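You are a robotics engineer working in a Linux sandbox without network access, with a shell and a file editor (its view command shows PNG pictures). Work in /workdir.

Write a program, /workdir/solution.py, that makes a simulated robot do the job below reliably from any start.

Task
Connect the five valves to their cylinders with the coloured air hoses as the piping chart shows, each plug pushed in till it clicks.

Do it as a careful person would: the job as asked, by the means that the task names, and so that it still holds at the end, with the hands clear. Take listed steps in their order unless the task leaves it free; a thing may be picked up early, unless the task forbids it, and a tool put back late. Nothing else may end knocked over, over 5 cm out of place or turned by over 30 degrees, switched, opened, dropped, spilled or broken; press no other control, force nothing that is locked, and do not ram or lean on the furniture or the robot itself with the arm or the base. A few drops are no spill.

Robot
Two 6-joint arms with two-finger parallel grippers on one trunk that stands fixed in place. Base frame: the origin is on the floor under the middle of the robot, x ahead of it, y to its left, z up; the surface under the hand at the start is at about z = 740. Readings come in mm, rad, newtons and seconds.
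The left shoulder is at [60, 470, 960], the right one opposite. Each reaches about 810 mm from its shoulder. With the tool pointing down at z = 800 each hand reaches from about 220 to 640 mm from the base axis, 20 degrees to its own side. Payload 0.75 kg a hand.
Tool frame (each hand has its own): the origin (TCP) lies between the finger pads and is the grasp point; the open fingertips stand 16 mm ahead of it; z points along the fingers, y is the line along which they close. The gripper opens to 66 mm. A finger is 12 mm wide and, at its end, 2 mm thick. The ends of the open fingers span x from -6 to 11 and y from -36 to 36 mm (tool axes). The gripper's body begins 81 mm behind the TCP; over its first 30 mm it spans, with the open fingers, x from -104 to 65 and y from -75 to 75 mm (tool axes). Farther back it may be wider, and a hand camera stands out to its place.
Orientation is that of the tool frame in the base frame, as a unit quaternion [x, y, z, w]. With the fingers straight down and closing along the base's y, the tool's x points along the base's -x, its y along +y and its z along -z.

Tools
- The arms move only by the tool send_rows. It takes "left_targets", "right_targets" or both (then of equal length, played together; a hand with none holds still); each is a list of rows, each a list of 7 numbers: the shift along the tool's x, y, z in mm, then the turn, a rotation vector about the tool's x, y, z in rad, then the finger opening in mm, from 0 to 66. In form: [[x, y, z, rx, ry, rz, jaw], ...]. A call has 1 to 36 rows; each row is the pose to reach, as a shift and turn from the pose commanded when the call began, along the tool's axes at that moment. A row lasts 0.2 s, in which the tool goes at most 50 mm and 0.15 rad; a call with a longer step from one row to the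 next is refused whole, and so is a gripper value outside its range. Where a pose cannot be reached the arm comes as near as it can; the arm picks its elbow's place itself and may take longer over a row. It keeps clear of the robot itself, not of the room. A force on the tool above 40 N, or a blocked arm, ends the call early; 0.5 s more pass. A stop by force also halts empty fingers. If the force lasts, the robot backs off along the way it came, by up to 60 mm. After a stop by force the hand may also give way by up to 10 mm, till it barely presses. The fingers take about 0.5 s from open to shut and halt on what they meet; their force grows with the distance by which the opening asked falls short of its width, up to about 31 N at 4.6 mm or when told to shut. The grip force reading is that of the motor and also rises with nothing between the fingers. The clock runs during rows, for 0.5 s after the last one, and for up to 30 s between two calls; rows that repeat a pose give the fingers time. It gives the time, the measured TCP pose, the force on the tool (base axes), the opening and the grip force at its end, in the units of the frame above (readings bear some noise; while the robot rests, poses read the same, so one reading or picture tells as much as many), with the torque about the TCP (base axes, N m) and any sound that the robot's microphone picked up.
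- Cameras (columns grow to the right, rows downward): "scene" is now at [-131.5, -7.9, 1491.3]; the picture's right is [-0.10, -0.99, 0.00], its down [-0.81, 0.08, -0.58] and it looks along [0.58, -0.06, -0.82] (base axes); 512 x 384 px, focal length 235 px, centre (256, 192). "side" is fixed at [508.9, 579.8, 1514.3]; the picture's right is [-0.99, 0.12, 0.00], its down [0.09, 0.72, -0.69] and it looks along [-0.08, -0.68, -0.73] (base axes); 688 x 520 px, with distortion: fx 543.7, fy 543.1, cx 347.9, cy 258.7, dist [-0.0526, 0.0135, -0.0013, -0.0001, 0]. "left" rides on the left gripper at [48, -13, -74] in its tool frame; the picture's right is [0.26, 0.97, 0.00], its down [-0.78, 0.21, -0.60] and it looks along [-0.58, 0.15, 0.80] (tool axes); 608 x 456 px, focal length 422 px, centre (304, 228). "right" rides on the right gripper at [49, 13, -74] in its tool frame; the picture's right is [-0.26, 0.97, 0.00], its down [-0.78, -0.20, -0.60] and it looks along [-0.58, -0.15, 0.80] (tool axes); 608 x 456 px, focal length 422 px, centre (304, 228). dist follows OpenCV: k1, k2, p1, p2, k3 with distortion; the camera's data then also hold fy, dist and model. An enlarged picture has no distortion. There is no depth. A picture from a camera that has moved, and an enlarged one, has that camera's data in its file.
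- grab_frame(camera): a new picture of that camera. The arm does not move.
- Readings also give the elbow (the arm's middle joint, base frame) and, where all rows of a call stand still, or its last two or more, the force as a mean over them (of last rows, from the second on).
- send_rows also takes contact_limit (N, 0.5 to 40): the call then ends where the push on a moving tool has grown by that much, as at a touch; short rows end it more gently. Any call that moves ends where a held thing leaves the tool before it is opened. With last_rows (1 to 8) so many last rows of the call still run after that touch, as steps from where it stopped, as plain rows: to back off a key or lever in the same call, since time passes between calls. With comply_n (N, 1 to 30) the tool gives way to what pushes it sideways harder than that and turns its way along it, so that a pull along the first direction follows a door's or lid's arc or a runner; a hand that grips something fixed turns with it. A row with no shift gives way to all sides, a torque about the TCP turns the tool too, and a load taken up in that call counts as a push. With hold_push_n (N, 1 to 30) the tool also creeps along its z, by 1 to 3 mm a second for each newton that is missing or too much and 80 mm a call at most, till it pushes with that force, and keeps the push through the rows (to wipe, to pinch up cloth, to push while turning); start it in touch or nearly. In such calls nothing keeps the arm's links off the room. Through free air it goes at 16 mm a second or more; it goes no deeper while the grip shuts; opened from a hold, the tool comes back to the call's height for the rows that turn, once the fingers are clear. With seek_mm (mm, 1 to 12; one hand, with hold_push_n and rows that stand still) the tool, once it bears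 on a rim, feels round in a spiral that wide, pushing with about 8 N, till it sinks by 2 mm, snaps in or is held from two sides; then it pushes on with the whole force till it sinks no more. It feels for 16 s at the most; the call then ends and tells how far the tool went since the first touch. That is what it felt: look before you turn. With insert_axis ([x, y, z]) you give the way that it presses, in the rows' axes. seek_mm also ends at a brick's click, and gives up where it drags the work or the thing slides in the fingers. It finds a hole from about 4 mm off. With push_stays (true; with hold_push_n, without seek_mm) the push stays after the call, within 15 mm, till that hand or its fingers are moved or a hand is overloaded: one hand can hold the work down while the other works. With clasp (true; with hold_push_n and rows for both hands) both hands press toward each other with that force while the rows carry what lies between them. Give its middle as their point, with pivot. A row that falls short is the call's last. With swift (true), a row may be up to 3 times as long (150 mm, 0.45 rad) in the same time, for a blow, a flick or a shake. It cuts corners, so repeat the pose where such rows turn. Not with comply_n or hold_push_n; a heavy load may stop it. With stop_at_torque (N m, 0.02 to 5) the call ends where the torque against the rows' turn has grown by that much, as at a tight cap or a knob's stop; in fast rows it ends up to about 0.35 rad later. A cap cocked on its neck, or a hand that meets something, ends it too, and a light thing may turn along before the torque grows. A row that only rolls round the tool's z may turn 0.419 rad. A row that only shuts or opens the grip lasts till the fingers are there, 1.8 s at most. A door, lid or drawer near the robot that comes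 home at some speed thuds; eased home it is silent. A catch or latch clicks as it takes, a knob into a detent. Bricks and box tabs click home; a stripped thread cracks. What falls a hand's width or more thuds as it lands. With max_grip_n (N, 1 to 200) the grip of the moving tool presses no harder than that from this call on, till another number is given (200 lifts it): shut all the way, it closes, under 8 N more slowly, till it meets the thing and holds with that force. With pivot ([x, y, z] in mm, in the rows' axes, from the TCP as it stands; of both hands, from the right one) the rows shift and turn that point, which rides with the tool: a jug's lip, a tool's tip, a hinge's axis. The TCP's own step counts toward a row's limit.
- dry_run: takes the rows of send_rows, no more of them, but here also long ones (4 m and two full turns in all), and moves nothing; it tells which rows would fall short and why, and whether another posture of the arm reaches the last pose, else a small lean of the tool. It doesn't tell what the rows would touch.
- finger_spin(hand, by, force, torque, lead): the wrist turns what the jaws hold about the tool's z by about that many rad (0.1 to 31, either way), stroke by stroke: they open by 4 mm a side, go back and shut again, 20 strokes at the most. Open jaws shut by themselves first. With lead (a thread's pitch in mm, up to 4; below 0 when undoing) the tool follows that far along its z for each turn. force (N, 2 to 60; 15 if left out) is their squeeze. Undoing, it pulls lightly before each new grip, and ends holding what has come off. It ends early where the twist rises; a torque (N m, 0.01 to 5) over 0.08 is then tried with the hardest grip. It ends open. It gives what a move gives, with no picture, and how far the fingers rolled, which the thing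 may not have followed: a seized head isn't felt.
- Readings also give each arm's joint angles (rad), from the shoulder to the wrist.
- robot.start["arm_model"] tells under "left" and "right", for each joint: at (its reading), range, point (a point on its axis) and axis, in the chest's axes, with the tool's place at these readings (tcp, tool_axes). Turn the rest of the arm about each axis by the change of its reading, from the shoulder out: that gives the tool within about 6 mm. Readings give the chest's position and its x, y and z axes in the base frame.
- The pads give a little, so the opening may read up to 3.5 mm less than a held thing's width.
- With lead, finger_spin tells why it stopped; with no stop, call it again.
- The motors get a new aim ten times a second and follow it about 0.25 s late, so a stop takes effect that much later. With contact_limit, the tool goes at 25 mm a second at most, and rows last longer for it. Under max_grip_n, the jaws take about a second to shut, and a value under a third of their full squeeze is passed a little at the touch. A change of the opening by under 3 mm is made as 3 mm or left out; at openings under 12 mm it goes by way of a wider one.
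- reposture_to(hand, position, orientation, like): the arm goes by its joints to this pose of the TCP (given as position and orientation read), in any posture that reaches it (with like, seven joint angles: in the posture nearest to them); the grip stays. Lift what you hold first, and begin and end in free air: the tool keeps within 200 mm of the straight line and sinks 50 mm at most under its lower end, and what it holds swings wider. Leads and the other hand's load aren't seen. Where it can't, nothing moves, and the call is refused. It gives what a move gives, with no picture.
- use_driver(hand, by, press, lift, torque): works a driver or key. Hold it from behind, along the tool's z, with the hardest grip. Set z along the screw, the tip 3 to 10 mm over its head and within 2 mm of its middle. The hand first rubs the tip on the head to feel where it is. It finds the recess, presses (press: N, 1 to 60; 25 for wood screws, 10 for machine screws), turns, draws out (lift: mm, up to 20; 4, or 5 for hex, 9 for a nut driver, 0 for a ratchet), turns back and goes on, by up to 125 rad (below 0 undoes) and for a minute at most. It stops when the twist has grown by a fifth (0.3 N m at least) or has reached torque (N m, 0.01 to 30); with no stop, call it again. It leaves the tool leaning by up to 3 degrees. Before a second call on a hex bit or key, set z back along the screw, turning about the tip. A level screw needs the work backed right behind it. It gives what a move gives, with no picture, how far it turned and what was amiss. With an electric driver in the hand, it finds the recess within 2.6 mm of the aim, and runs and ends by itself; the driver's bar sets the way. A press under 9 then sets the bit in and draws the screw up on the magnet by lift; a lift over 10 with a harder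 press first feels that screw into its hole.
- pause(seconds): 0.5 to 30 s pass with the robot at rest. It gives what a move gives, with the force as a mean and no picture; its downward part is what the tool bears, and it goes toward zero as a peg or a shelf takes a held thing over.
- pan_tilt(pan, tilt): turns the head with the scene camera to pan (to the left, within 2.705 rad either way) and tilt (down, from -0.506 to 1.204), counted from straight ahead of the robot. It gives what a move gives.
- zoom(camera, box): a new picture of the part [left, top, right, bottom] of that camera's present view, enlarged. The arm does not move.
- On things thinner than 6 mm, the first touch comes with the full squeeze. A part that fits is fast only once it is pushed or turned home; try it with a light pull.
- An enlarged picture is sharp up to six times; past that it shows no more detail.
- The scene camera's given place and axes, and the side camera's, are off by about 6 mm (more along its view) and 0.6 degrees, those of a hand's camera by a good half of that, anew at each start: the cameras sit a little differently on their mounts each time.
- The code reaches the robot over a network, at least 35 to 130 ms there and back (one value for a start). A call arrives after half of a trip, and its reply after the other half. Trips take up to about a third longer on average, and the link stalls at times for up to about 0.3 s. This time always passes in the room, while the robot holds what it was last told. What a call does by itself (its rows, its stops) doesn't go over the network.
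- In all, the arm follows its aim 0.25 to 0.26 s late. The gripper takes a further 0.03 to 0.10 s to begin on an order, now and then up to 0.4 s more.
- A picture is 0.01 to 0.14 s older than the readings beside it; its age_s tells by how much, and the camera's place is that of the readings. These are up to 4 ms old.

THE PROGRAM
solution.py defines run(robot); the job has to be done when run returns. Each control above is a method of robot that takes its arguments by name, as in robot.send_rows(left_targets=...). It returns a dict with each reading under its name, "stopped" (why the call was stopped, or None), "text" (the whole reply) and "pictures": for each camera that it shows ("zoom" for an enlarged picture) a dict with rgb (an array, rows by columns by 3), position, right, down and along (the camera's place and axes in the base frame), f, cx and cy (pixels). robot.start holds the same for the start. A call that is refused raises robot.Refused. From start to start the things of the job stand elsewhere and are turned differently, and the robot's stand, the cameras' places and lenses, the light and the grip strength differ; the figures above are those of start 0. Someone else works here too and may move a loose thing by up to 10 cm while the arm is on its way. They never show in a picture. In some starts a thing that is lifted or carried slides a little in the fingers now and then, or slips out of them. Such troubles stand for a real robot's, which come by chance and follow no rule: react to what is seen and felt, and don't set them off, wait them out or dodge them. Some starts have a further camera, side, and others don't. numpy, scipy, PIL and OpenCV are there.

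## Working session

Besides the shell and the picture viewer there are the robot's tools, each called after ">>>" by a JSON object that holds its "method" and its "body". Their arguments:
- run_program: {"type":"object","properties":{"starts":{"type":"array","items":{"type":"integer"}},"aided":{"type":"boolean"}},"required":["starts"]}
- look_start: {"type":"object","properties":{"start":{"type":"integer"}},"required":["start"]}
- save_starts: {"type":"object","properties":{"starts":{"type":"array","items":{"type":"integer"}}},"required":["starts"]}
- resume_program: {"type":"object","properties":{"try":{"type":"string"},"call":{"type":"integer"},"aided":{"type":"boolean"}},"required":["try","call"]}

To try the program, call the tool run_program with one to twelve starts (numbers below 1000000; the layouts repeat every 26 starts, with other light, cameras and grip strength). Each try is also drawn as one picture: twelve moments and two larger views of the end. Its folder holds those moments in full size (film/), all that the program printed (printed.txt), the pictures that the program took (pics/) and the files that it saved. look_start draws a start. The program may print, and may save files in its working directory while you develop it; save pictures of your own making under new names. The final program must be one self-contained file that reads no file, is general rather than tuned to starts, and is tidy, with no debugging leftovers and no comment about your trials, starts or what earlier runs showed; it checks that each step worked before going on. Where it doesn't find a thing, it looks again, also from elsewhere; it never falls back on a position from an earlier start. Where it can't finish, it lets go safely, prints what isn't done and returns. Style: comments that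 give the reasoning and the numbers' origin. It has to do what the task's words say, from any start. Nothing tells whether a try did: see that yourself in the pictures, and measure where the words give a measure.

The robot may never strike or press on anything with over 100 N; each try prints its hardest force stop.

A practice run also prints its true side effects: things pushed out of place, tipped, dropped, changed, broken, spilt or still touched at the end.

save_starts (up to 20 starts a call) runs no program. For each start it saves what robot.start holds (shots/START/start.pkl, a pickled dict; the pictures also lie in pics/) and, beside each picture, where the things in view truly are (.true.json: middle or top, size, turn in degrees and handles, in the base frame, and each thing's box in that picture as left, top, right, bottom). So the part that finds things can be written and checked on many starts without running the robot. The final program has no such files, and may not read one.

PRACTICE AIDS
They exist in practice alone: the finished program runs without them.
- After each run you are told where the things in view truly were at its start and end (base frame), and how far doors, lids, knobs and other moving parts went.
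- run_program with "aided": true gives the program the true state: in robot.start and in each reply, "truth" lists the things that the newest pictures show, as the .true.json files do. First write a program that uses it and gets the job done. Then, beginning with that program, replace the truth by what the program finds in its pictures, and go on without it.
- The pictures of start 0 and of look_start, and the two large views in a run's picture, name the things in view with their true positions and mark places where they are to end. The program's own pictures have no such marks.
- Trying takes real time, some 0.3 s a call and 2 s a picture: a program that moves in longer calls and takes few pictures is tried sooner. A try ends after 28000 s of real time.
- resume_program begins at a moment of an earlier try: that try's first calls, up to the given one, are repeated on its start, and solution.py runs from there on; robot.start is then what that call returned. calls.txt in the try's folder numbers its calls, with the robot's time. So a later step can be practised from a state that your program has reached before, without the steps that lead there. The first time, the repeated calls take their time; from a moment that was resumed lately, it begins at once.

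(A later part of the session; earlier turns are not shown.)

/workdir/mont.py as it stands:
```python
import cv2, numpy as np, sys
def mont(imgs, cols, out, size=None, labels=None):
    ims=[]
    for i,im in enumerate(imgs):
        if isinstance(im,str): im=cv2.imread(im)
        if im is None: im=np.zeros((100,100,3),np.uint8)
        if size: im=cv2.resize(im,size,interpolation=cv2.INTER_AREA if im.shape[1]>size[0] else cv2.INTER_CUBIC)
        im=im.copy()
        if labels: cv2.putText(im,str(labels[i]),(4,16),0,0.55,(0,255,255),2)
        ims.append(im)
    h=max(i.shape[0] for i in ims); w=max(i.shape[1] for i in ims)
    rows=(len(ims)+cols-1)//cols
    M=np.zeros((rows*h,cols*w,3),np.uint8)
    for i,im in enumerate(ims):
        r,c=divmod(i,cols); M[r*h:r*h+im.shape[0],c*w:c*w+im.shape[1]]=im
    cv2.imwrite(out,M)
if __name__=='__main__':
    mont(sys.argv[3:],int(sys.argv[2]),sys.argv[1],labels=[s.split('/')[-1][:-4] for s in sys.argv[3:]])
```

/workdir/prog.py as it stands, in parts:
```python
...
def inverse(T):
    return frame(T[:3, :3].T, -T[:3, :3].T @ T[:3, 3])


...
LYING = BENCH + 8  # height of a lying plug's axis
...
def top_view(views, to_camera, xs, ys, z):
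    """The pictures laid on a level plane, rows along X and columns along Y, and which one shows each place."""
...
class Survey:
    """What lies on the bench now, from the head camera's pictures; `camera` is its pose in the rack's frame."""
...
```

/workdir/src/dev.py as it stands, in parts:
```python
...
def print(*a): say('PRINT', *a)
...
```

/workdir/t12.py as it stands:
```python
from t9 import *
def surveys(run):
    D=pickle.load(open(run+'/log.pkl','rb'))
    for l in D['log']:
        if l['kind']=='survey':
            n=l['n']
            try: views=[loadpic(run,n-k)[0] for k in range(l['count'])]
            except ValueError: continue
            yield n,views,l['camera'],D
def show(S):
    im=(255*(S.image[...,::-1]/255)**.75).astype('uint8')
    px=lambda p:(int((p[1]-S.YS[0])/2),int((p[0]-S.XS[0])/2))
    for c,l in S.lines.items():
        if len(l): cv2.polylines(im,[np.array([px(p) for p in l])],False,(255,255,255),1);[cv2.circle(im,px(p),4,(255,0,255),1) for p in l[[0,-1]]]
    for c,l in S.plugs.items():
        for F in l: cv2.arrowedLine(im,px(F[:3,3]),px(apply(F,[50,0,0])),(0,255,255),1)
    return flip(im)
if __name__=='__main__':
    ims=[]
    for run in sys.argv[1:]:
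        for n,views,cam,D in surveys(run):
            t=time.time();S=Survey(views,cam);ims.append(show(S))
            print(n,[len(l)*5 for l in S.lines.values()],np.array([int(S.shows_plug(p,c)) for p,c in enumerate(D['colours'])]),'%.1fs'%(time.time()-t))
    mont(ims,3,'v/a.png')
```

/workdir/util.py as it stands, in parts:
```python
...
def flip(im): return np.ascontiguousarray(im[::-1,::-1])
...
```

View /workdir/v/a.png

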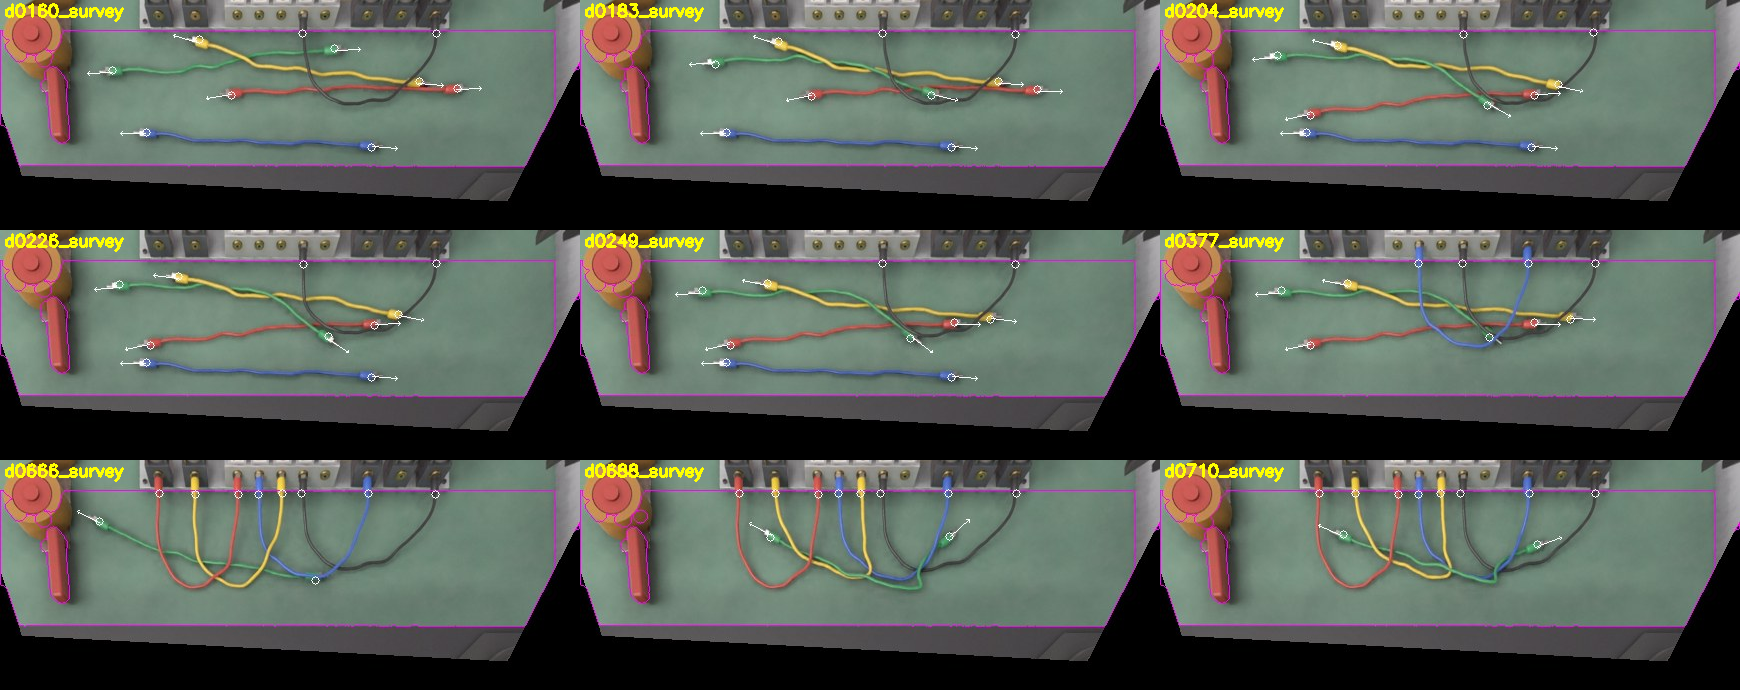

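```bash
cd /workdir && python3 t13.py runs/030_start48 31; ./sum.sh runs/028_start22 | head -12
```

```text
      red LANE 1 [] | None
      red VALVE A [(31, 'l')] | red VALVE A left cost 91 [-131.  100.] 94 lean 0 roll 0   -> [-141.  260.] 94
      blue VALVE B [(5, 'r')] | blue VALVE B right cost 28 [-236. -185.] -93 lean 40 roll -12   far [-150. -298.]
      blue LANE 3 [] | None
      yellow LANE 2 [(100, 'r')] | yellow LANE 2 right cost 204 [-108. -280.] -95 lean 20 roll 0   -> [-167. -280.] -95
      yellow VALVE C [(93, 'l')] | yellow VALVE C left cost 206 [-25. 164.] 74 lean 0 roll 36 back  -> [-115.  204.] 74
      green VALVE E [(2, 'r')] | green VALVE E right cost 39 [ -41. -112.] -85 lean 40 roll 24   far [-150. -424.]
      green LANE 4 [] | None
      black VALVE D [(10, 'r')] | black VALVE D right cost 10 [-212. -247.] -90 lean 40 roll 0   far [-150. -382.]
      black LIFT [] | None
31 black VALVE D right cost 218 [-212. -247.] -90 lean 40 roll 0   far [-150. -382.] 5.6s
== runs/028_start22
31 L red A [-130 100] 93 l0 r0 cr 0.00 c216 LAY [-141 260] 93 
51 L red A [-142 262] 96 l40 r0 cr 0.00 c41 PLUG far [-130 354] + OK
98 L red L1 [-147 387] 65 l40 r0 cr 1.00 c-62 LAY [-115 347] 65 
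119 L red L1 [-191 393] 79 l40 r0 cr 1.00 c-77 LAY [-141 353] 79 
140 L red L1 [-208 393] 82 l40 r0 cr 1.00 c-70 PLUG x + OK
199 R black D [-210 -248] -90 l40 r0 cr 0.00 c211 PLUG far [-150 -382] + OK
249 R black LIFT [-164 -374] -70 l40 r0 cr 0.00 c-192 PLUG + OK
289 R green E [-41 -112] -86 l40 r24 cr 0.00 c232 PLUG far [-150 -424] + OK
340 R green L4 [-166 -420] -72 l40 r0 cr 0.00 c-197 PLUG x + OK
400 R yellow L2 [-125 -370] -96 l40 r0 cr 0.00 c207 PLUG far [-150 -175] + OK
449 R yellow C [-174 -170] -73 l20 r0 cr 1.00 c-74 !the fingers shut to 16 mm LAY [-173 -168] -76  <heard: thud>
```

>>> {"method": "run_program", "body": {"starts": [52,53,54,55,56,57,58,59,60,61,62,63]}}

```text
start 52: the program ran to its end; ended at 1108 s after 697 calls; force stops 0; side effects: none; picture: runs/032_start52/film.png
truly, at the start (base frame, mm): red air hose middle [429.0, -146.0, 745.0]; red hose plug middle [398.0, 78.0, 748.0], turned -173.0 degrees; red hose plug middle [460.0, -370.0, 748.0], turned -173.0 degrees; blue air hose middle [310.0, 13.0, 745.0]; blue hose plug middle [325.0, 239.0, 748.0], turned -5.0 degrees; blue hose plug middle [298.0, -213.0, 748.0], turned 176.0 degrees; yellow air hose middle [503.0, -91.0, 745.0]; yellow hose plug middle [508.0, 136.0, 748.0], turned 179.0 degrees; yellow hose plug middle [498.0, -317.0, 748.0], turned 178.0 degrees; black air hose middle [366.0, -151.0, 745.0]; black hose plug middle [327.0, 72.0, 748.0], turned -173.0 degrees; black hose plug middle [408.0, -373.0, 748.0], turned -171.0 degrees; green air hose middle [472.0, -29.0, 745.0]; green hose plug middle [460.0, 197.0, 748.0], turned -178.0 degrees; green hose plug middle [482.0, -255.0, 748.0], turned -178.0 degrees
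truly, at the end (base frame, mm): red air hose middle [416.0, 134.0, 762.0]; red hose plug middle [531.0, 54.0, 780.0], turned 92.0 degrees; red hose plug middle [531.0, 205.0, 780.0], turned 89.0 degrees; blue air hose middle [420.0, -89.0, 769.0]; blue hose plug middle [531.0, 12.0, 780.0], turned 90.0 degrees; blue hose plug middle [531.0, -195.0, 780.0], turned 92.0 degrees; yellow air hose middle [420.0, 39.0, 762.0]; yellow hose plug middle [531.0, -30.0, 780.0], turned 90.0 degrees; yellow hose plug middle [531.0, 135.0, 780.0], turned 91.0 degrees; black air hose middle [427.0, -196.0, 767.0]; black hose plug middle [531.0, -325.0, 780.0], turned 90.0 degrees; black hose plug middle [531.0, -72.0, 780.0], turned 93.0 degrees; green air hose middle [417.0, -182.0, 760.0]; green hose plug middle [531.0, -260.0, 780.0], turned 88.0 degrees; green hose plug middle [531.0, -114.0, 780.0], turned -95.0 degrees; red tape gun middle [459.0, 427.0, 769.0], turned 5.0 degrees
seated 10 steps 15 cpu 112 real 1383

start 53: the program ran to its end; ended at 1014 s after 703 calls; force stops 1, the hardest at 40 N; side effects: none; picture: runs/032_start53/film.png
truly, at the start (base frame, mm): red air hose middle [456.0, 38.0, 745.0]; red hose plug middle [477.0, 263.0, 747.0], turned 174.0 degrees; red hose plug middle [456.0, -189.0, 747.0], turned 4.0 degrees; blue air hose middle [302.0, 13.0, 745.0]; blue hose plug middle [289.0, 239.0, 748.0], turned 3.0 degrees; blue hose plug middle [314.0, -213.0, 748.0], turned -177.0 degrees; yellow air hose middle [487.0, -125.0, 745.0]; yellow hose plug middle [478.0, 101.0, 748.0], turned -178.0 degrees; yellow hose plug middle [497.0, -352.0, 748.0], turned -178.0 degrees; black air hose middle [325.0, -86.0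, 745.0]; black hose plug middle [320.0, 140.0, 748.0], turned -179.0 degrees; black hose plug middle [330.0, -313.0, 748.0], turned -179.0 degrees; green air hose middle [406.0, -149.0, 745.0]; green hose plug middle [366.0, 74.0, 748.0], turned -172.0 degrees; green hose plug middle [454.0, -371.0, 748.0], turned -166.0 degrees; red tape gun middle [459.0, 427.0, 769.0], turned 5.0 degrees
truly, at the end (base frame, mm): red air hose middle [416.0, 133.0, 763.0]; red hose plug middle [531.0, 54.0, 780.0], turned 90.0 degrees; red hose plug middle [531.0, 205.0, 780.0], turned 89.0 degrees; blue air hose middle [421.0, -89.0, 763.0]; blue hose plug middle [530.0, -195.0, 780.0], turned -86.0 degrees; blue hose plug middle [531.0, 12.0, 780.0], turned -92.0 degrees; yellow air hose middle [418.0, 57.0, 761.0]; yellow hose plug middle [531.0, -30.0, 780.0], turned -89.0 degrees; yellow hose plug middle [531.0, 135.0, 780.0], turned -91.0 degrees; black air hose middle [428.0, -196.0, 768.0]; black hose plug middle [531.0, -325.0, 780.0], turned -88.0 degrees; black hose plug middle [531.0, -72.0, 780.0], turned -92.0 degrees; green air hose middle [417.0, -182.0, 760.0]; green hose plug middle [531.0, -260.0, 780.0], turned 87.0 degrees; green hose plug middle [531.0, -114.0, 780.0], turned 92.0 degrees; red tape gun middle [458.0, 423.0, 769.0], turned 7.0 degrees
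seated 10 steps 13 cpu 90 real 1287

start 54: the program ran to its end; ended at 940 s after 617 calls; force stops 0; side effects: none; picture: runs/032_start54/film.png
truly, at the start (base frame, mm): red air hose middle [424.0, 34.0, 746.0]; red hose plug middle [473.0, 255.0, 748.0], turned 174.0 degrees; red hose plug middle [372.0, -186.0, 747.0], turned -16.0 degrees; blue air hose middle [306.0, -5.0, 745.0]; blue hose plug middle [314.0, 221.0, 748.0], turned -2.0 degrees; blue hose plug middle [298.0, -231.0, 748.0], turned 178.0 degrees; yellow air hose middle [473.0, -128.0, 745.0]; yellow hose plug middle [473.0, 98.0, 748.0], turned 180.0 degrees; yellow hose plug middle [475.0, -355.0, 748.0], turned 180.0 degrees; black air hose middle [336.0, -93.0, 745.0]; black hose plug middle [349.0, 133.0, 748.0], turned 176.0 degrees; black hose plug middle [323.0, -319.0, 748.0], turned 176.0 degrees; green air hose middle [413.0, -23.0, 746.0]; green hose plug middle [352.0, 195.0, 747.0], turned -158.0 degrees; green hose plug middle [448.0, -246.0, 747.0], turned 4.0 degrees; red tape gun middle [459.0, 427.0, 769.0], turned 5.0 degrees
truly, at the end (base frame, mm): red air hose middle [417.0, 122.0, 764.0]; red hose plug middle [531.0, 54.0, 780.0], turned 90.0 degrees; red hose plug middle [531.0, 205.0, 780.0], turned -88.0 degrees; blue air hose middle [420.0, -88.0, 769.0]; blue hose plug middle [531.0, -195.0, 780.0], turned 89.0 degrees; blue hose plug middle [531.0, 12.0, 780.0], turned 94.0 degrees; yellow air hose middle [417.0, 57.0, 764.0]; yellow hose plug middle [531.0, -30.0, 780.0], turned 89.0 degrees; yellow hose plug middle [531.0, 135.0, 780.0], turned 92.0 degrees; black air hose middle [428.0, -196.0, 766.0]; black hose plug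 middle [531.0, -325.0, 780.0], turned -89.0 degrees; black hose plug middle [531.0, -72.0, 780.0], turned -91.0 degrees; green air hose middle [417.0, -182.0, 760.0]; green hose plug middle [531.0, -260.0, 780.0], turned 89.0 degrees; green hose plug middle [531.0, -114.0, 780.0], turned 92.0 degrees; red tape gun middle [459.0, 425.0, 769.0], turned 6.0 degrees
seated 10 steps 11 cpu 85 real 1197

start 55: the program ran to its end; ended at 986 s after 620 calls; force stops 0; side effects: none; picture: runs/032_start55/film.png
truly, at the start (base frame, mm): red air hose middle [419.0, -26.0, 745.0]; red hose plug middle [423.0, 201.0, 748.0], turned 177.0 degrees; red hose plug middle [415.0, -252.0, 748.0], turned -57.0 degrees; blue air hose middle [322.0, -205.0, 745.0]; blue hose plug middle [304.0, 21.0, 748.0], turned 5.0 degrees; blue hose plug middle [341.0, -431.0, 748.0], turned -176.0 degrees; yellow air hose middle [493.0, 5.0, 745.0]; yellow hose plug middle [507.0, 231.0, 748.0], turned 174.0 degrees; yellow hose plug middle [481.0, -222.0, 748.0], turned 176.0 degrees; black air hose middle [394.0, -125.0, 746.0]; black hose plug middle [343.0, 95.0, 747.0], turned -166.0 degrees; black hose plug middle [449.0, -345.0, 748.0], turned 7.0 degrees; green air hose middle [464.0, -158.0, 750.0]; green hose plug middle [544.0, 45.0, 793.0], turned 29.0 degrees; green hose plug middle [400.0, -374.0, 747.0], turned 167.0 degrees
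truly, at the end (base frame, mm): red air hose middle [416.0, 83.0, 762.0]; red hose plug middle [531.0, 4.0, 780.0], turned 89.0 degrees; red hose plug middle [531.0, 155.0, 780.0], turned 90.0 degrees; blue air hose middle [421.0, -139.0, 765.0]; blue hose plug middle [530.0, -245.0, 780.0], turned -94.0 degrees; blue hose plug middle [531.0, -38.0, 780.0], turned -92.0 degrees; yellow air hose middle [418.0, 5.0, 763.0]; yellow hose plug middle [531.0, -80.0, 780.0], turned -87.0 degrees; yellow hose plug middle [531.0, 85.0, 780.0], turned -91.0 degrees; black air hose middle [429.0, -245.0, 761.0]; black hose plug middle [530.0, -375.0, 780.0], turned 87.0 degrees; black hose plug middle [531.0, -122.0, 780.0], turned 92.0 degrees; green air hose middle [416.0, -232.0, 761.0]; green hose plug middle [530.0, -310.0, 780.0], turned 89.0 degrees; green hose plug middle [531.0, -164.0, 780.0], turned 95.0 degrees; red tape gun middle [459.0, 377.0, 769.0], turned 5.0 degrees
seated 10 steps 14 cpu 110 real 1246

start 56: the program ran to its end; ended at 847 s after 552 calls; force stops 0; side effects: none; picture: runs/032_start56/film.png
truly, at the start (base frame, mm): red air hose middle [431.0, -139.0, 745.0]; red hose plug middle [451.0, 87.0, 748.0], turned 2.0 degrees; red hose plug middle [405.0, -363.0, 748.0], turned -10.0 degrees; blue air hose middle [261.0, -84.0, 745.0]; blue hose plug middle [258.0, 143.0, 748.0], turned 1.0 degrees; blue hose plug middle [263.0, -310.0, 748.0], turned -180.0 degrees; yellow air hose middle [388.0, -5.0, 745.0]; yellow hose plug middle [376.0, 221.0, 748.0], turned -175.0 degrees; yellow hose plug middle [377.0, -230.0, 748.0], turned 168.0 degrees; black air hose middle [302.0, -82.0, 745.0]; black hose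 plug middle [300.0, 144.0, 748.0], turned -180.0 degrees; black hose plug middle [304.0, -309.0, 748.0], turned -180.0 degrees; green air hose middle [357.0, -84.0, 745.0]; green hose plug middle [347.0, 143.0, 748.0], turned -178.0 degrees; green hose plug middle [366.0, -310.0, 748.0], turned -178.0 degrees
truly, at the end (base frame, mm): red air hose middle [367.0, 133.0, 761.0]; red hose plug middle [481.0, 54.0, 780.0], turned -90.0 degrees; red hose plug middle [481.0, 205.0, 780.0], turned 90.0 degrees; blue air hose middle [371.0, -90.0, 766.0]; blue hose plug middle [481.0, -195.0, 780.0], turned 89.0 degrees; blue hose plug middle [481.0, 12.0, 780.0], turned 91.0 degrees; yellow air hose middle [367.0, 56.0, 765.0]; yellow hose plug middle [481.0, -30.0, 780.0], turned -88.0 degrees; yellow hose plug middle [481.0, 135.0, 780.0], turned 95.0 degrees; black air hose middle [378.0, -195.0, 768.0]; black hose plug middle [482.0, -325.0, 780.0], turned 90.0 degrees; black hose plug middle [481.0, -72.0, 780.0], turned 92.0 degrees; green air hose middle [367.0, -183.0, 760.0]; green hose plug middle [482.0, -260.0, 780.0], turned -68.0 degrees; green hose plug middle [481.0, -114.0, 780.0], turned -92.0 degrees; red tape gun middle [408.0, 427.0, 769.0], turned 5.0 degrees
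seated 10 steps 12 cpu 91 real 1075

start 57: the program ran to its end; ended at 1208 s after 733 calls; force stops 1, the hardest at 40 N; side effects: none; picture: runs/032_start57/film.png
truly, at the start (base frame, mm): red air hose middle [425.0, -186.0, 745.0]; red hose plug middle [427.0, 41.0, 748.0], turned 2.0 degrees; red hose plug middle [423.0, -412.0, 748.0], turned 179.0 degrees; blue air hose middle [341.0, -33.0, 745.0]; blue hose plug middle [352.0, 192.0, 747.0], turned 180.0 degrees; blue hose plug middle [285.0, -246.0, 748.0], turned -38.0 degrees; yellow air hose middle [462.0, -147.0, 745.0]; yellow hose plug middle [465.0, 80.0, 748.0], turned 179.0 degrees; yellow hose plug middle [459.0, -373.0, 748.0], turned 179.0 degrees; black air hose middle [345.0, -194.0, 747.0]; black hose plug middle [504.0, -59.0, 747.0], turned 115.0 degrees; black hose plug middle [284.0, -400.0, 747.0], turned -1.0 degrees; green air hose middle [409.0, -91.0, 745.0]; green hose plug middle [419.0, 135.0, 748.0], turned 177.0 degrees; green hose plug middle [400.0, -318.0, 748.0], turned 176.0 degrees
truly, at the end (base frame, mm): red air hose middle [416.0, 83.0, 762.0]; red hose plug middle [531.0, 4.0, 780.0], turned 91.0 degrees; red hose plug middle [531.0, 155.0, 780.0], turned 90.0 degrees; blue air hose middle [422.0, -145.0, 761.0]; blue hose plug middle [531.0, -245.0, 780.0], turned 91.0 degrees; blue hose plug middle [531.0, -38.0, 780.0], turned 87.0 degrees; yellow air hose middle [417.0, 2.0, 768.0]; yellow hose plug middle [531.0, -80.0, 780.0], turned -90.0 degrees; yellow hose plug middle [531.0, 85.0, 780.0], turned -90.0 degrees; black air hose middle [429.0, -245.0, 761.0]; black hose plug middle [531.0, -375.0, 780.0], turned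 87.0 degrees; black hose plug middle [531.0, -122.0, 780.0], turned 93.0 degrees; green air hose middle [417.0, -229.0, 763.0]; green hose plug middle [531.0, -164.0, 780.0], turned 92.0 degrees; green hose plug middle [531.0, -310.0, 780.0], turned 95.0 degrees; red tape gun middle [459.0, 377.0, 769.0], turned 5.0 degrees
seated 10 steps 19 cpu 228 real 1519

start 58: the program ran to its end; ended at 875 s after 558 calls; force stops 0; side effects: red hose a on the floor; red hose b on the floor; blue hose b on the floor; picture: runs/032_start58/film.png
truly, at the start (base frame, mm): red air hose middle [492.0, -9.0, 748.0]; red hose plug middle [453.0, 213.0, 747.0], turned 12.0 degrees; red hose plug middle [524.0, -232.0, 748.0], turned -162.0 degrees; blue air hose middle [300.0, -53.0, 745.0]; blue hose plug middle [318.0, 173.0, 748.0], turned -4.0 degrees; blue hose plug middle [283.0, -278.0, 748.0], turned 175.0 degrees; yellow air hose middle [436.0, -11.0, 746.0]; yellow hose plug middle [503.0, 202.0, 748.0], turned -36.0 degrees; yellow hose plug middle [425.0, -235.0, 747.0], turned -174.0 degrees; black air hose middle [333.0, -183.0, 745.0]; black hose plug middle [326.0, 43.0, 748.0], turned -179.0 degrees; black hose plug middle [340.0, -409.0, 748.0], turned -179.0 degrees; green air hose middle [503.0, -140.0, 745.0]; green hose plug middle [520.0, 84.0, 747.0], turned -10.0 degrees; green hose plug middle [483.0, -364.0, 747.0], turned 174.0 degrees
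truly, at the end (base frame, mm): red air hose middle [196.0, -214.0, 6.0]; red hose plug middle [48.0, -370.0, 7.0], turned 151.0 degrees; red hose plug middle [402.0, -151.0, 7.0], turned -88.0 degrees; blue air hose middle [191.0, 135.0, 42.0]; blue hose plug middle [172.0, -88.0, 53.0], turned -178.0 degrees; blue hose plug middle [259.0, 344.0, 8.0], turned -9.0 degrees; yellow air hose middle [417.0, 6.0, 760.0]; yellow hose plug middle [531.0, -80.0, 780.0], turned -85.0 degrees; yellow hose plug middle [531.0, 85.0, 780.0], turned -90.0 degrees; black air hose middle [427.0, -245.0, 768.0]; black hose plug middle [531.0, -375.0, 780.0], turned 88.0 degrees; black hose plug middle [531.0, -122.0, 780.0], turned -90.0 degrees; green air hose middle [415.0, -234.0, 761.0]; green hose plug middle [530.0, -309.0, 780.0], turned -81.0 degrees; green hose plug middle [531.0, -164.0, 780.0], turned -92.0 degrees; red tape gun middle [458.0, 377.0, 769.0], turned 5.0 degrees
Traceback (most recent call last):
  File "solution.py", line 2112, in run
    job.work()
    ~~~~~~~~^^
  File "solution.py", line 1975, in work
    raise Setback('no loose plug can be seen or reached')
<run_path>.Setback: no loose plug can be seen or reached

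seated 6 steps 15 cpu 108 real 1259

start 59: the program ran to its end; ended at 903 s after 608 calls; force stops 0; side effects: none; picture: runs/032_start59/film.png
truly, at the start (base frame, mm): red air hose middle [505.0, -123.0, 746.0]; red hose plug middle [534.0, 99.0, 747.0], turned 168.0 degrees; red hose plug middle [510.0, -349.0, 747.0], turned 2.0 degrees; blue air hose middle [307.0, 45.0, 745.0]; blue hose plug middle [335.0, 270.0, 748.0], turned -7.0 degrees; blue hose plug middle [278.0, -179.0, 748.0], turned 172.0 degrees; yellow air hose middle [497.0, 44.0, 745.0]; yellow hose plug middle [496.0, 270.0, 748.0], turned 179.0 degrees; yellow hose plug middle [482.0, -180.0, 748.0], turned -60.0 degrees; black air hose middle [349.0, 65.0, 745.0]; black hose plug middle [373.0, 290.0, 748.0], turned 156.0 degrees; black hose plug middle [334.0, -161.0, 748.0], turned 175.0 degrees; green air hose middle [373.0, -55.0, 745.0]; green hose plug middle [380.0, 170.0, 748.0], turned 172.0 degrees; green hose plug middle [377.0, -282.0, 748.0], turned -179.0 degrees; red tape gun middle [459.0, 427.0, 769.0], turned 5.0 degrees
truly, at the end (base frame, mm): red air hose middle [416.0, 132.0, 763.0]; red hose plug middle [531.0, 54.0, 780.0], turned 89.0 degrees; red hose plug middle [531.0, 205.0, 780.0], turned 90.0 degrees; blue air hose middle [421.0, -89.0, 764.0]; blue hose plug middle [530.0, -195.0, 780.0], turned -87.0 degrees; blue hose plug middle [531.0, 12.0, 780.0], turned -91.0 degrees; yellow air hose middle [418.0, 58.0, 761.0]; yellow hose plug middle [531.0, -30.0, 780.0], turned 89.0 degrees; yellow hose plug middle [531.0, 135.0, 780.0], turned 91.0 degrees; black air hose middle [427.0, -196.0, 768.0]; black hose plug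 middle [530.0, -325.0, 780.0], turned 89.0 degrees; black hose plug middle [531.0, -72.0, 780.0], turned 93.0 degrees; green air hose middle [417.0, -182.0, 761.0]; green hose plug middle [531.0, -260.0, 780.0], turned 89.0 degrees; green hose plug middle [531.0, -114.0, 780.0], turned 96.0 degrees; red tape gun middle [459.0, 430.0, 769.0], turned 6.0 degrees
seated 10 steps 12 cpu 79 real 1139

start 60: the program ran to its end; ended at 1080 s after 723 calls; force stops 1, the hardest at 40 N; side effects: none; picture: runs/032_start60/film.png
truly, at the start (base frame, mm): red air hose middle [419.0, -170.0, 745.0]; red hose plug middle [373.0, 52.0, 748.0], turned -169.0 degrees; red hose plug middle [464.0, -392.0, 748.0], turned -169.0 degrees; blue air hose middle [255.0, -90.0, 745.0]; blue hose plug middle [256.0, 137.0, 748.0], turned 0.0 degrees; blue hose plug middle [254.0, -316.0, 748.0], turned 179.0 degrees; yellow air hose middle [464.0, -43.0, 745.0]; yellow hose plug middle [465.0, 184.0, 748.0], turned 179.0 degrees; yellow hose plug middle [463.0, -269.0, 748.0], turned 179.0 degrees; black air hose middle [346.0, -178.0, 747.0]; black hose plug middle [280.0, 38.0, 747.0], turned 15.0 degrees; black hose plug middle [408.0, -396.0, 747.0], turned -164.0 degrees; green air hose middle [355.0, -94.0, 745.0]; green hose plug middle [324.0, 127.0, 748.0], turned -161.0 degrees; green hose plug middle [317.0, -312.0, 748.0], turned -20.0 degrees
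truly, at the end (base frame, mm): red air hose middle [366.0, 126.0, 764.0]; red hose plug middle [481.0, 54.0, 780.0], turned 90.0 degrees; red hose plug middle [481.0, 205.0, 780.0], turned 88.0 degrees; blue air hose middle [371.0, -88.0, 767.0]; blue hose plug middle [481.0, -195.0, 780.0], turned -51.0 degrees; blue hose plug middle [481.0, 12.0, 780.0], turned -89.0 degrees; yellow air hose middle [367.0, 57.0, 762.0]; yellow hose plug middle [481.0, -30.0, 780.0], turned 89.0 degrees; yellow hose plug middle [481.0, 135.0, 780.0], turned 90.0 degrees; black air hose middle [380.0, -194.0, 760.0]; black hose plug middle [481.0, -325.0, 780.0], turned -87.0 degrees; black hose plug middle [481.0, -72.0, 780.0], turned -91.0 degrees; green air hose middle [366.0, -182.0, 762.0]; green hose plug middle [481.0, -260.0, 780.0], turned 90.0 degrees; green hose plug middle [481.0, -114.0, 780.0], turned 92.0 degrees; red tape gun middle [409.0, 427.0, 769.0], turned 5.0 degrees
seated 10 steps 13 cpu 100 real 1337

start 61: the program ran to its end; ended at 674 s after 434 calls; force stops 0; side effects: red hose a on the floor; red hose b on the floor; black hose a on the floor; black hose b on the floor; picture: runs/032_start61/film.png
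truly, at the start (base frame, mm): red air hose middle [377.0, -9.0, 745.0]; red hose plug middle [350.0, 215.0, 747.0], turned -178.0 degrees; red hose plug middle [440.0, -226.0, 747.0], turned 19.0 degrees; blue air hose middle [283.0, -89.0, 745.0]; blue hose plug middle [276.0, 137.0, 748.0], turned 2.0 degrees; blue hose plug middle [291.0, -316.0, 748.0], turned -178.0 degrees; yellow air hose middle [508.0, -53.0, 745.0]; yellow hose plug middle [509.0, 173.0, 748.0], turned 179.0 degrees; yellow hose plug middle [507.0, -280.0, 748.0], turned 179.0 degrees; black air hose middle [388.0, 70.0, 746.0]; black hose plug middle [425.0, 292.0, 748.0], turned -10.0 degrees; black hose plug middle [324.0, -147.0, 747.0], turned 161.0 degrees; green air hose middle [426.0, -69.0, 745.0]; green hose plug middle [382.0, 149.0, 747.0], turned 18.0 degrees; green hose plug middle [398.0, -289.0, 747.0], turned 164.0 degrees; red tape gun middle [459.0, 427.0, 769.0], turned 5.0 degrees
truly, at the end (base frame, mm): red air hose middle [60.0, -423.0, 5.0]; red hose plug middle [276.0, -469.0, 7.0], turned 90.0 degrees; red hose plug middle [-123.0, -302.0, 7.0], turned -137.0 degrees; blue air hose middle [422.0, -89.0, 763.0]; blue hose plug middle [531.0, -195.0, 780.0], turned 89.0 degrees; blue hose plug middle [531.0, 12.0, 780.0], turned -107.0 degrees; yellow air hose middle [417.0, 57.0, 761.0]; yellow hose plug middle [531.0, -30.0, 780.0], turned 85.0 degrees; yellow hose plug middle [531.0, 135.0, 780.0], turned 91.0 degrees; black air hose middle [196.0, -325.0, 5.0]; black hose plug middle [-28.0, -300.0, 7.0], turned -87.0 degrees; black hose plug middle [413.0, -388.0, 7.0], turned 71.0 degrees; green air hose middle [416.0, -182.0, 763.0]; green hose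 plug middle [531.0, -260.0, 780.0], turned 90.0 degrees; green hose plug middle [531.0, -114.0, 780.0], turned -89.0 degrees; red tape gun middle [459.0, 427.0, 769.0], turned 5.0 degrees
Traceback (most recent call last):
  File "solution.py", line 2112, in run
    job.work()
    ~~~~~~~~^^
  File "solution.py", line 1975, in work
    raise Setback('no loose plug can be seen or reached')
<run_path>.Setback: no loose plug can be seen or reached

seated 6 steps 9 cpu 88 real 866

start 62: the program ran to its end; ended at 926 s after 654 calls; force stops 0; side effects: none; picture: runs/032_start62/film.png
truly, at the start (base frame, mm): red air hose middle [425.0, -57.0, 745.0]; red hose plug middle [421.0, 169.0, 748.0], turned -180.0 degrees; red hose plug middle [430.0, -284.0, 748.0], turned -179.0 degrees; blue air hose middle [321.0, 34.0, 745.0]; blue hose plug middle [337.0, 260.0, 748.0], turned -4.0 degrees; blue hose plug middle [304.0, -192.0, 748.0], turned 175.0 degrees; yellow air hose middle [506.0, 61.0, 745.0]; yellow hose plug middle [507.0, 287.0, 748.0], turned 179.0 degrees; yellow hose plug middle [505.0, -166.0, 748.0], turned 179.0 degrees; black air hose middle [340.0, -190.0, 745.0]; black hose plug middle [342.0, 37.0, 748.0], turned 179.0 degrees; black hose plug middle [338.0, -416.0, 748.0], turned 179.0 degrees; green air hose middle [376.0, -101.0, 745.0]; green hose plug middle [366.0, 126.0, 748.0], turned -178.0 degrees; green hose plug middle [385.0, -327.0, 748.0], turned -178.0 degrees; red tape gun middle [458.0, 427.0, 769.0], turned 5.0 degrees
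truly, at the end (base frame, mm): red air hose middle [416.0, 132.0, 762.0]; red hose plug middle [531.0, 54.0, 780.0], turned 88.0 degrees; red hose plug middle [531.0, 205.0, 780.0], turned 91.0 degrees; blue air hose middle [421.0, -90.0, 769.0]; blue hose plug middle [531.0, -195.0, 780.0], turned -90.0 degrees; blue hose plug middle [531.0, 12.0, 780.0], turned -90.0 degrees; yellow air hose middle [417.0, 57.0, 762.0]; yellow hose plug middle [531.0, -30.0, 780.0], turned 87.0 degrees; yellow hose plug middle [531.0, 135.0, 780.0], turned 90.0 degrees; black air hose middle [427.0, -195.0, 768.0]; black hose plug middle [531.0, -325.0, 780.0], turned 89.0 degrees; black hose plug middle [531.0, -72.0, 780.0], turned 93.0 degrees; green air hose middle [417.0, -182.0, 760.0]; green hose plug middle [532.0, -260.0, 780.0], turned 88.0 degrees; green hose plug middle [531.0, -114.0, 780.0], turned -115.0 degrees; red tape gun middle [458.0, 427.0, 769.0], turned 5.0 degrees
seated 10 steps 12 cpu 91 real 1202

start 63: the program ran to its end; ended at 1159 s after 757 calls; force stops 5, the hardest at 40 N; side effects: none; picture: runs/032_start63/film.png
truly, at the start (base frame, mm): red air hose middle [440.0, -194.0, 745.0]; red hose plug middle [415.0, 31.0, 748.0], turned 6.0 degrees; red hose plug middle [478.0, -418.0, 748.0], turned -168.0 degrees; blue air hose middle [295.0, -136.0, 745.0]; blue hose plug middle [302.0, 90.0, 748.0], turned -1.0 degrees; blue hose plug middle [289.0, -363.0, 748.0], turned 178.0 degrees; yellow air hose middle [471.0, -128.0, 746.0]; yellow hose plug middle [498.0, 96.0, 747.0], turned 175.0 degrees; yellow hose plug middle [429.0, -351.0, 748.0], turned -23.0 degrees; black air hose middle [325.0, -5.0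, 745.0]; black hose plug middle [328.0, 221.0, 748.0], turned 179.0 degrees; black hose plug middle [323.0, -232.0, 748.0], turned 179.0 degrees; green air hose middle [387.0, -117.0, 745.0]; green hose plug middle [363.0, 108.0, 748.0], turned -177.0 degrees; green hose plug middle [407.0, -343.0, 748.0], turned -177.0 degrees
truly, at the end (base frame, mm): red air hose middle [417.0, 142.0, 762.0]; red hose plug middle [531.0, 54.0, 780.0], turned 88.0 degrees; red hose plug middle [531.0, 205.0, 780.0], turned 90.0 degrees; blue air hose middle [421.0, -90.0, 765.0]; blue hose plug middle [531.0, -195.0, 780.0], turned -88.0 degrees; blue hose plug middle [531.0, 12.0, 780.0], turned -90.0 degrees; yellow air hose middle [416.0, 60.0, 767.0]; yellow hose plug middle [531.0, -30.0, 780.0], turned -89.0 degrees; yellow hose plug middle [531.0, 135.0, 780.0], turned -92.0 degrees; black air hose middle [428.0, -195.0, 768.0]; black hose plug middle [531.0, -325.0, 780.0], turned -89.0 degrees; black hose plug middle [531.0, -72.0, 780.0], turned -90.0 degrees; green air hose middle [416.0, -182.0, 761.0]; green hose plug middle [531.0, -260.0, 780.0], turned 91.0 degrees; green hose plug middle [531.0, -114.0, 780.0], turned 106.0 degrees; red tape gun middle [459.0, 427.0, 769.0], turned 4.0 degrees
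truly, parts that move: brown carton back bottom flap turns from 90 (shut) to 0 (open) degrees: 0 at the start, 0 to 0 on the way, 0 at the end
seated 10 steps 15 cpu 104 real 1434
```

```bash
cd /workdir && ./sum.sh runs/032_start58 runs/032_start61; python3 mont.py v/a.png 3 $(ls runs/032_start58/d*_survey.jpg | sed -n '2,13p') $(ls runs/032_start61/d*_survey.jpg | sed -n '2,7p')
```

```text
== runs/032_start58
31 R green E [-58 -283] -95 l0 r18 cr 0.00 c-92 LAY [-115 -283] -95 
53 R green E [-118 -284] -100 l40 r0 cr 0.00 c104 PLUG far [-150 -424] <heard: thud, thud> x + OK
120 R green L4 [-155 -416] -69 l40 r0 cr 0.00 c-194 PLUG + OK
162 R black D [-234 -331] -89 l40 r0 cr 0.00 c233 PLUG far [-125 -387] + OK
214 R black LIFT [-142 -378] -69 l40 r0 cr 0.00 c-188 !something is in the way of a finger
236 R black LIFT [-141 -378] -69 l20 r0 cr 0.00 c-129 LAY [-115 -298] -69 
258 R black LIFT [-176 -347] -74 l40 r0 cr 0.65 c-103 !something is in the way of a finger
282 R black LIFT [-175 -351] -74 l20 r0 cr 0.50 c-43 !something is in the way of a finger
304 R black LIFT [-197 -257] -82 l0 r0 BARE cr 0.00 c44 LAY [-219 -137] -82 
326 R black LIFT [-238 -166] -151 l0 r0 back BARE cr 0.00 c126 LAY [-175 -192] -102 SWING <heard: thud, thud> <heard: thud>
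351 R black LIFT [-163 -376] -84 l40 r-12 cr 0.00 c104 PLUG + OK
398 R yellow L2 [-225 -498] -99 l40 r0 cr 0.00 c314 PLUG far [-150 -175] + OK
449 R yellow C [-178 -175] -79 l40 r0 cr 1.00 c-70 !something is in the way of a finger
471 R yellow C [-179 -174] -80 l20 r0 cr 1.00 c-69 LAY [-193 -94] -80 
494 R yellow C [-271 -125] -99 l40 r-12 cr 0.00 c-188 PLUG + OK
== runs/032_start61
31 L yellow C [-30 201] 89 l0 r36 back cr 0.00 c-31 LAY [-167 321] 89 
57 L yellow C [-165 320] 92 l40 r0 cr 0.00 c58 PLUG far [-150 340] + OK
106 L yellow L2 [-176 340] 86 l40 r0 cr 0.00 c-200 PLUG + OK
147 R black D [-200 -73] -110 l0 r0 BARE cr 0.00 c292 LAY [-219 -113] -110 
169 R blue B [-248 -288] -85 l40 r0 cr 0.00 c312 PLUG far [-150 -298] + OK
220 R blue L3 [-173 -294] -76 l40 r0 cr 0.00 c-200 PLUG + OK
261 R green E [-141 -258] -102 l40 r0 cr 0.00 c329 PLUG far [-150 -424] x <heard: thud, thud, thud, thud> x + OK
350 R green L4 [-275 -79] 169 l0 r0 back BARE cr 0.00 c-21 LAY [-175 -233] -102 SWING
374 R green L4 [-154 -417] -77 l40 r0 cr 0.00 c-200 PLUG + OK
```

View /workdir/v/a.png

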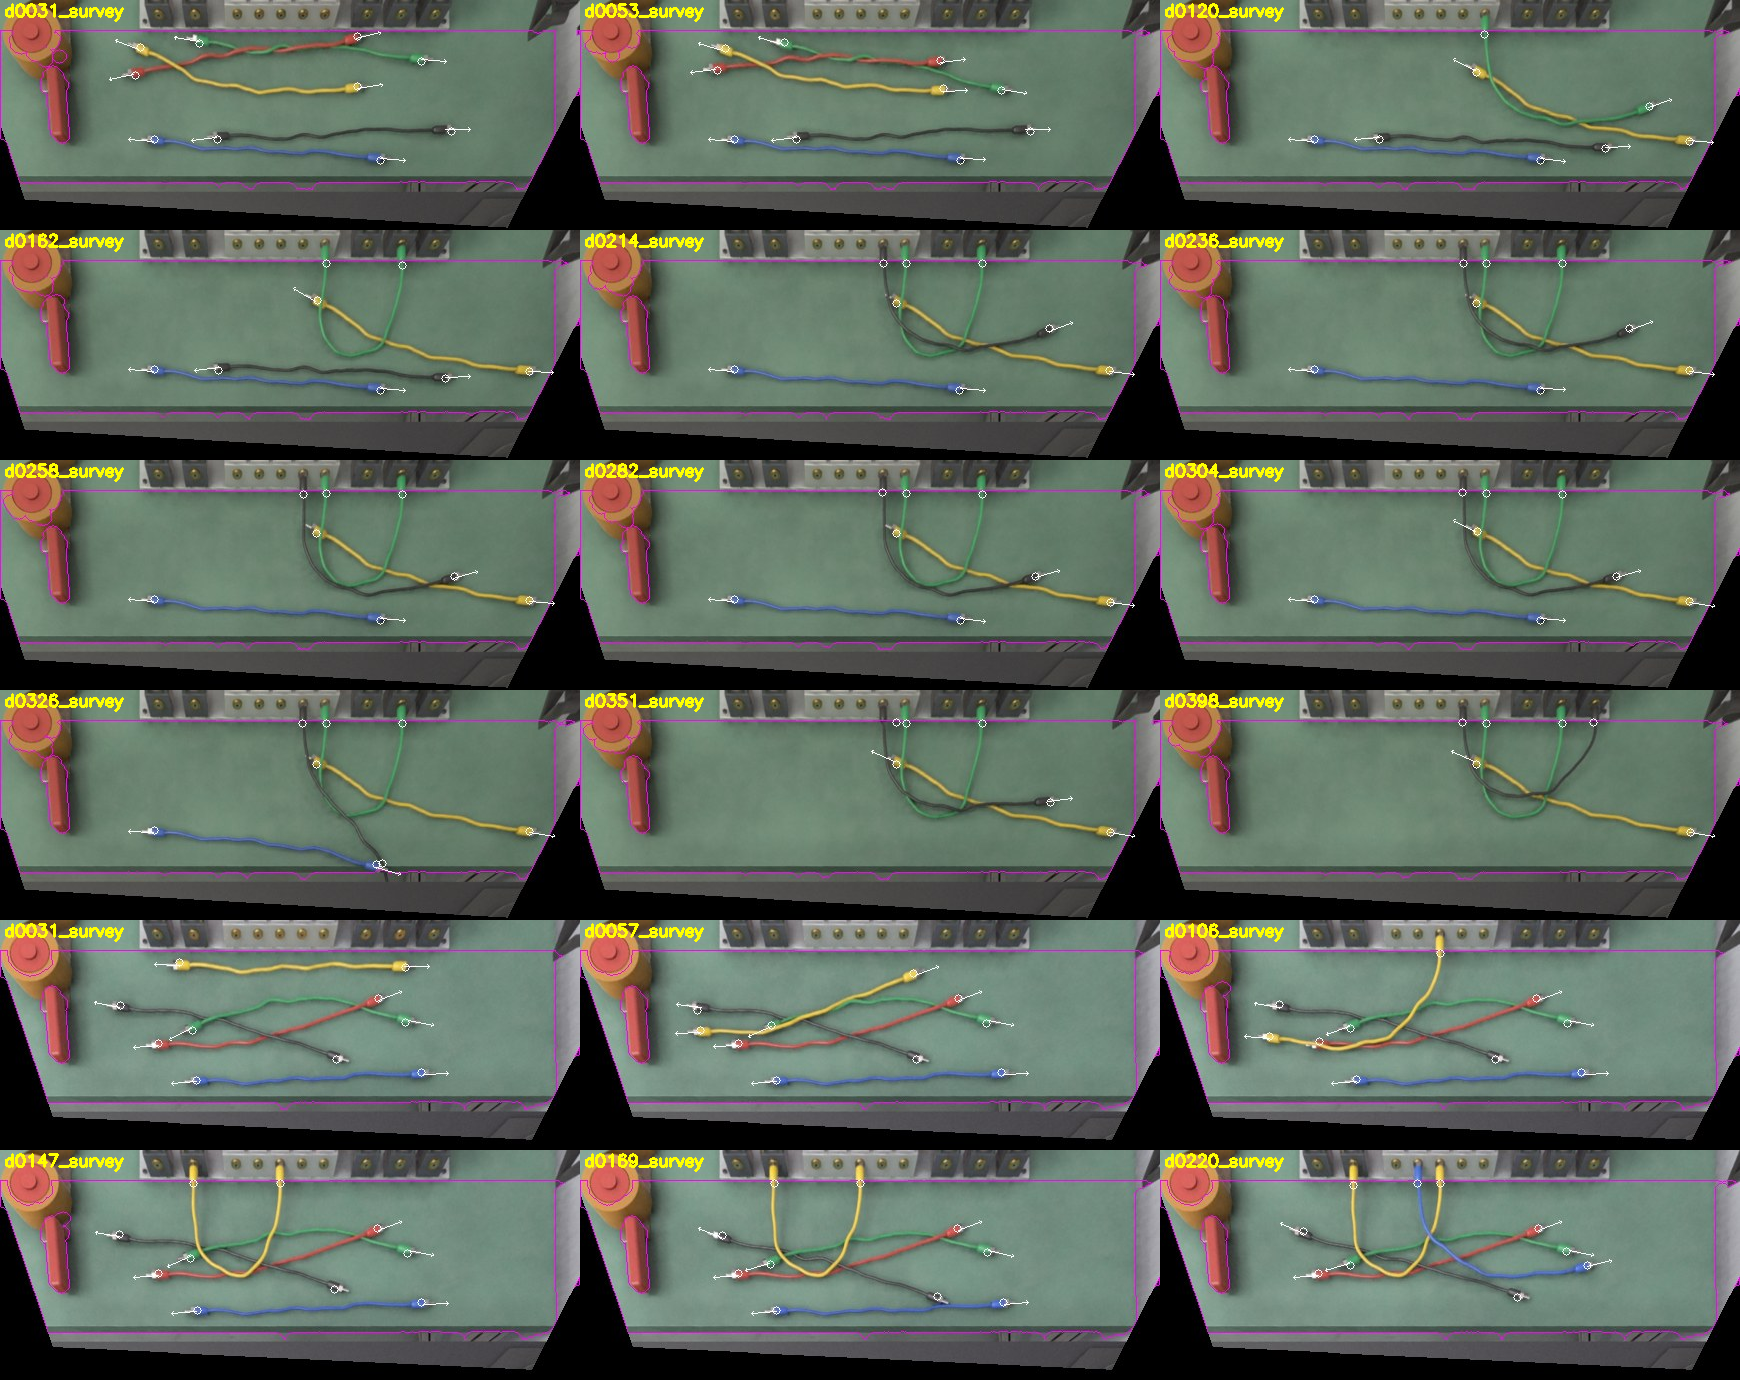

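```bash
cd /workdir && cat > t40.py <<'E'
from t13 import *
ims=[]
for a in sys.argv[1:]:
    run,want=a.split(':');want=list(map(int,want.split(',')))
    for n,views,cam,D in surveys('runs/'+run):
        if n in want:
            S=Survey(views,cam);print(run,n,{c:o for c,o in S.over.items() if o})
            im,_=top_view(views,inverse(cam),np.arange(-300,20,.6),np.arange(-460,400,.6),LYING);ims.append(flip((255*(im[...,::-1]/255)**.75).astype('uint8')))
cv2.imwrite('v/a.png',np.vstack(ims))
E
python3 t40.py 032_start58:31,53 032_start61:261
```

```text
032_start58 31 {'red': {'yellow', 'green'}, 'green': {'red'}}
032_start58 53 {'red': {'yellow', 'green'}, 'green': {'red'}}
032_start61 261 {'red': {'black', 'yellow', 'blue'}, 'yellow': {'green', 'blue'}, 'green': {'black', 'yellow', 'red', 'blue'}, 'black': {'yellow', 'green'}}
```

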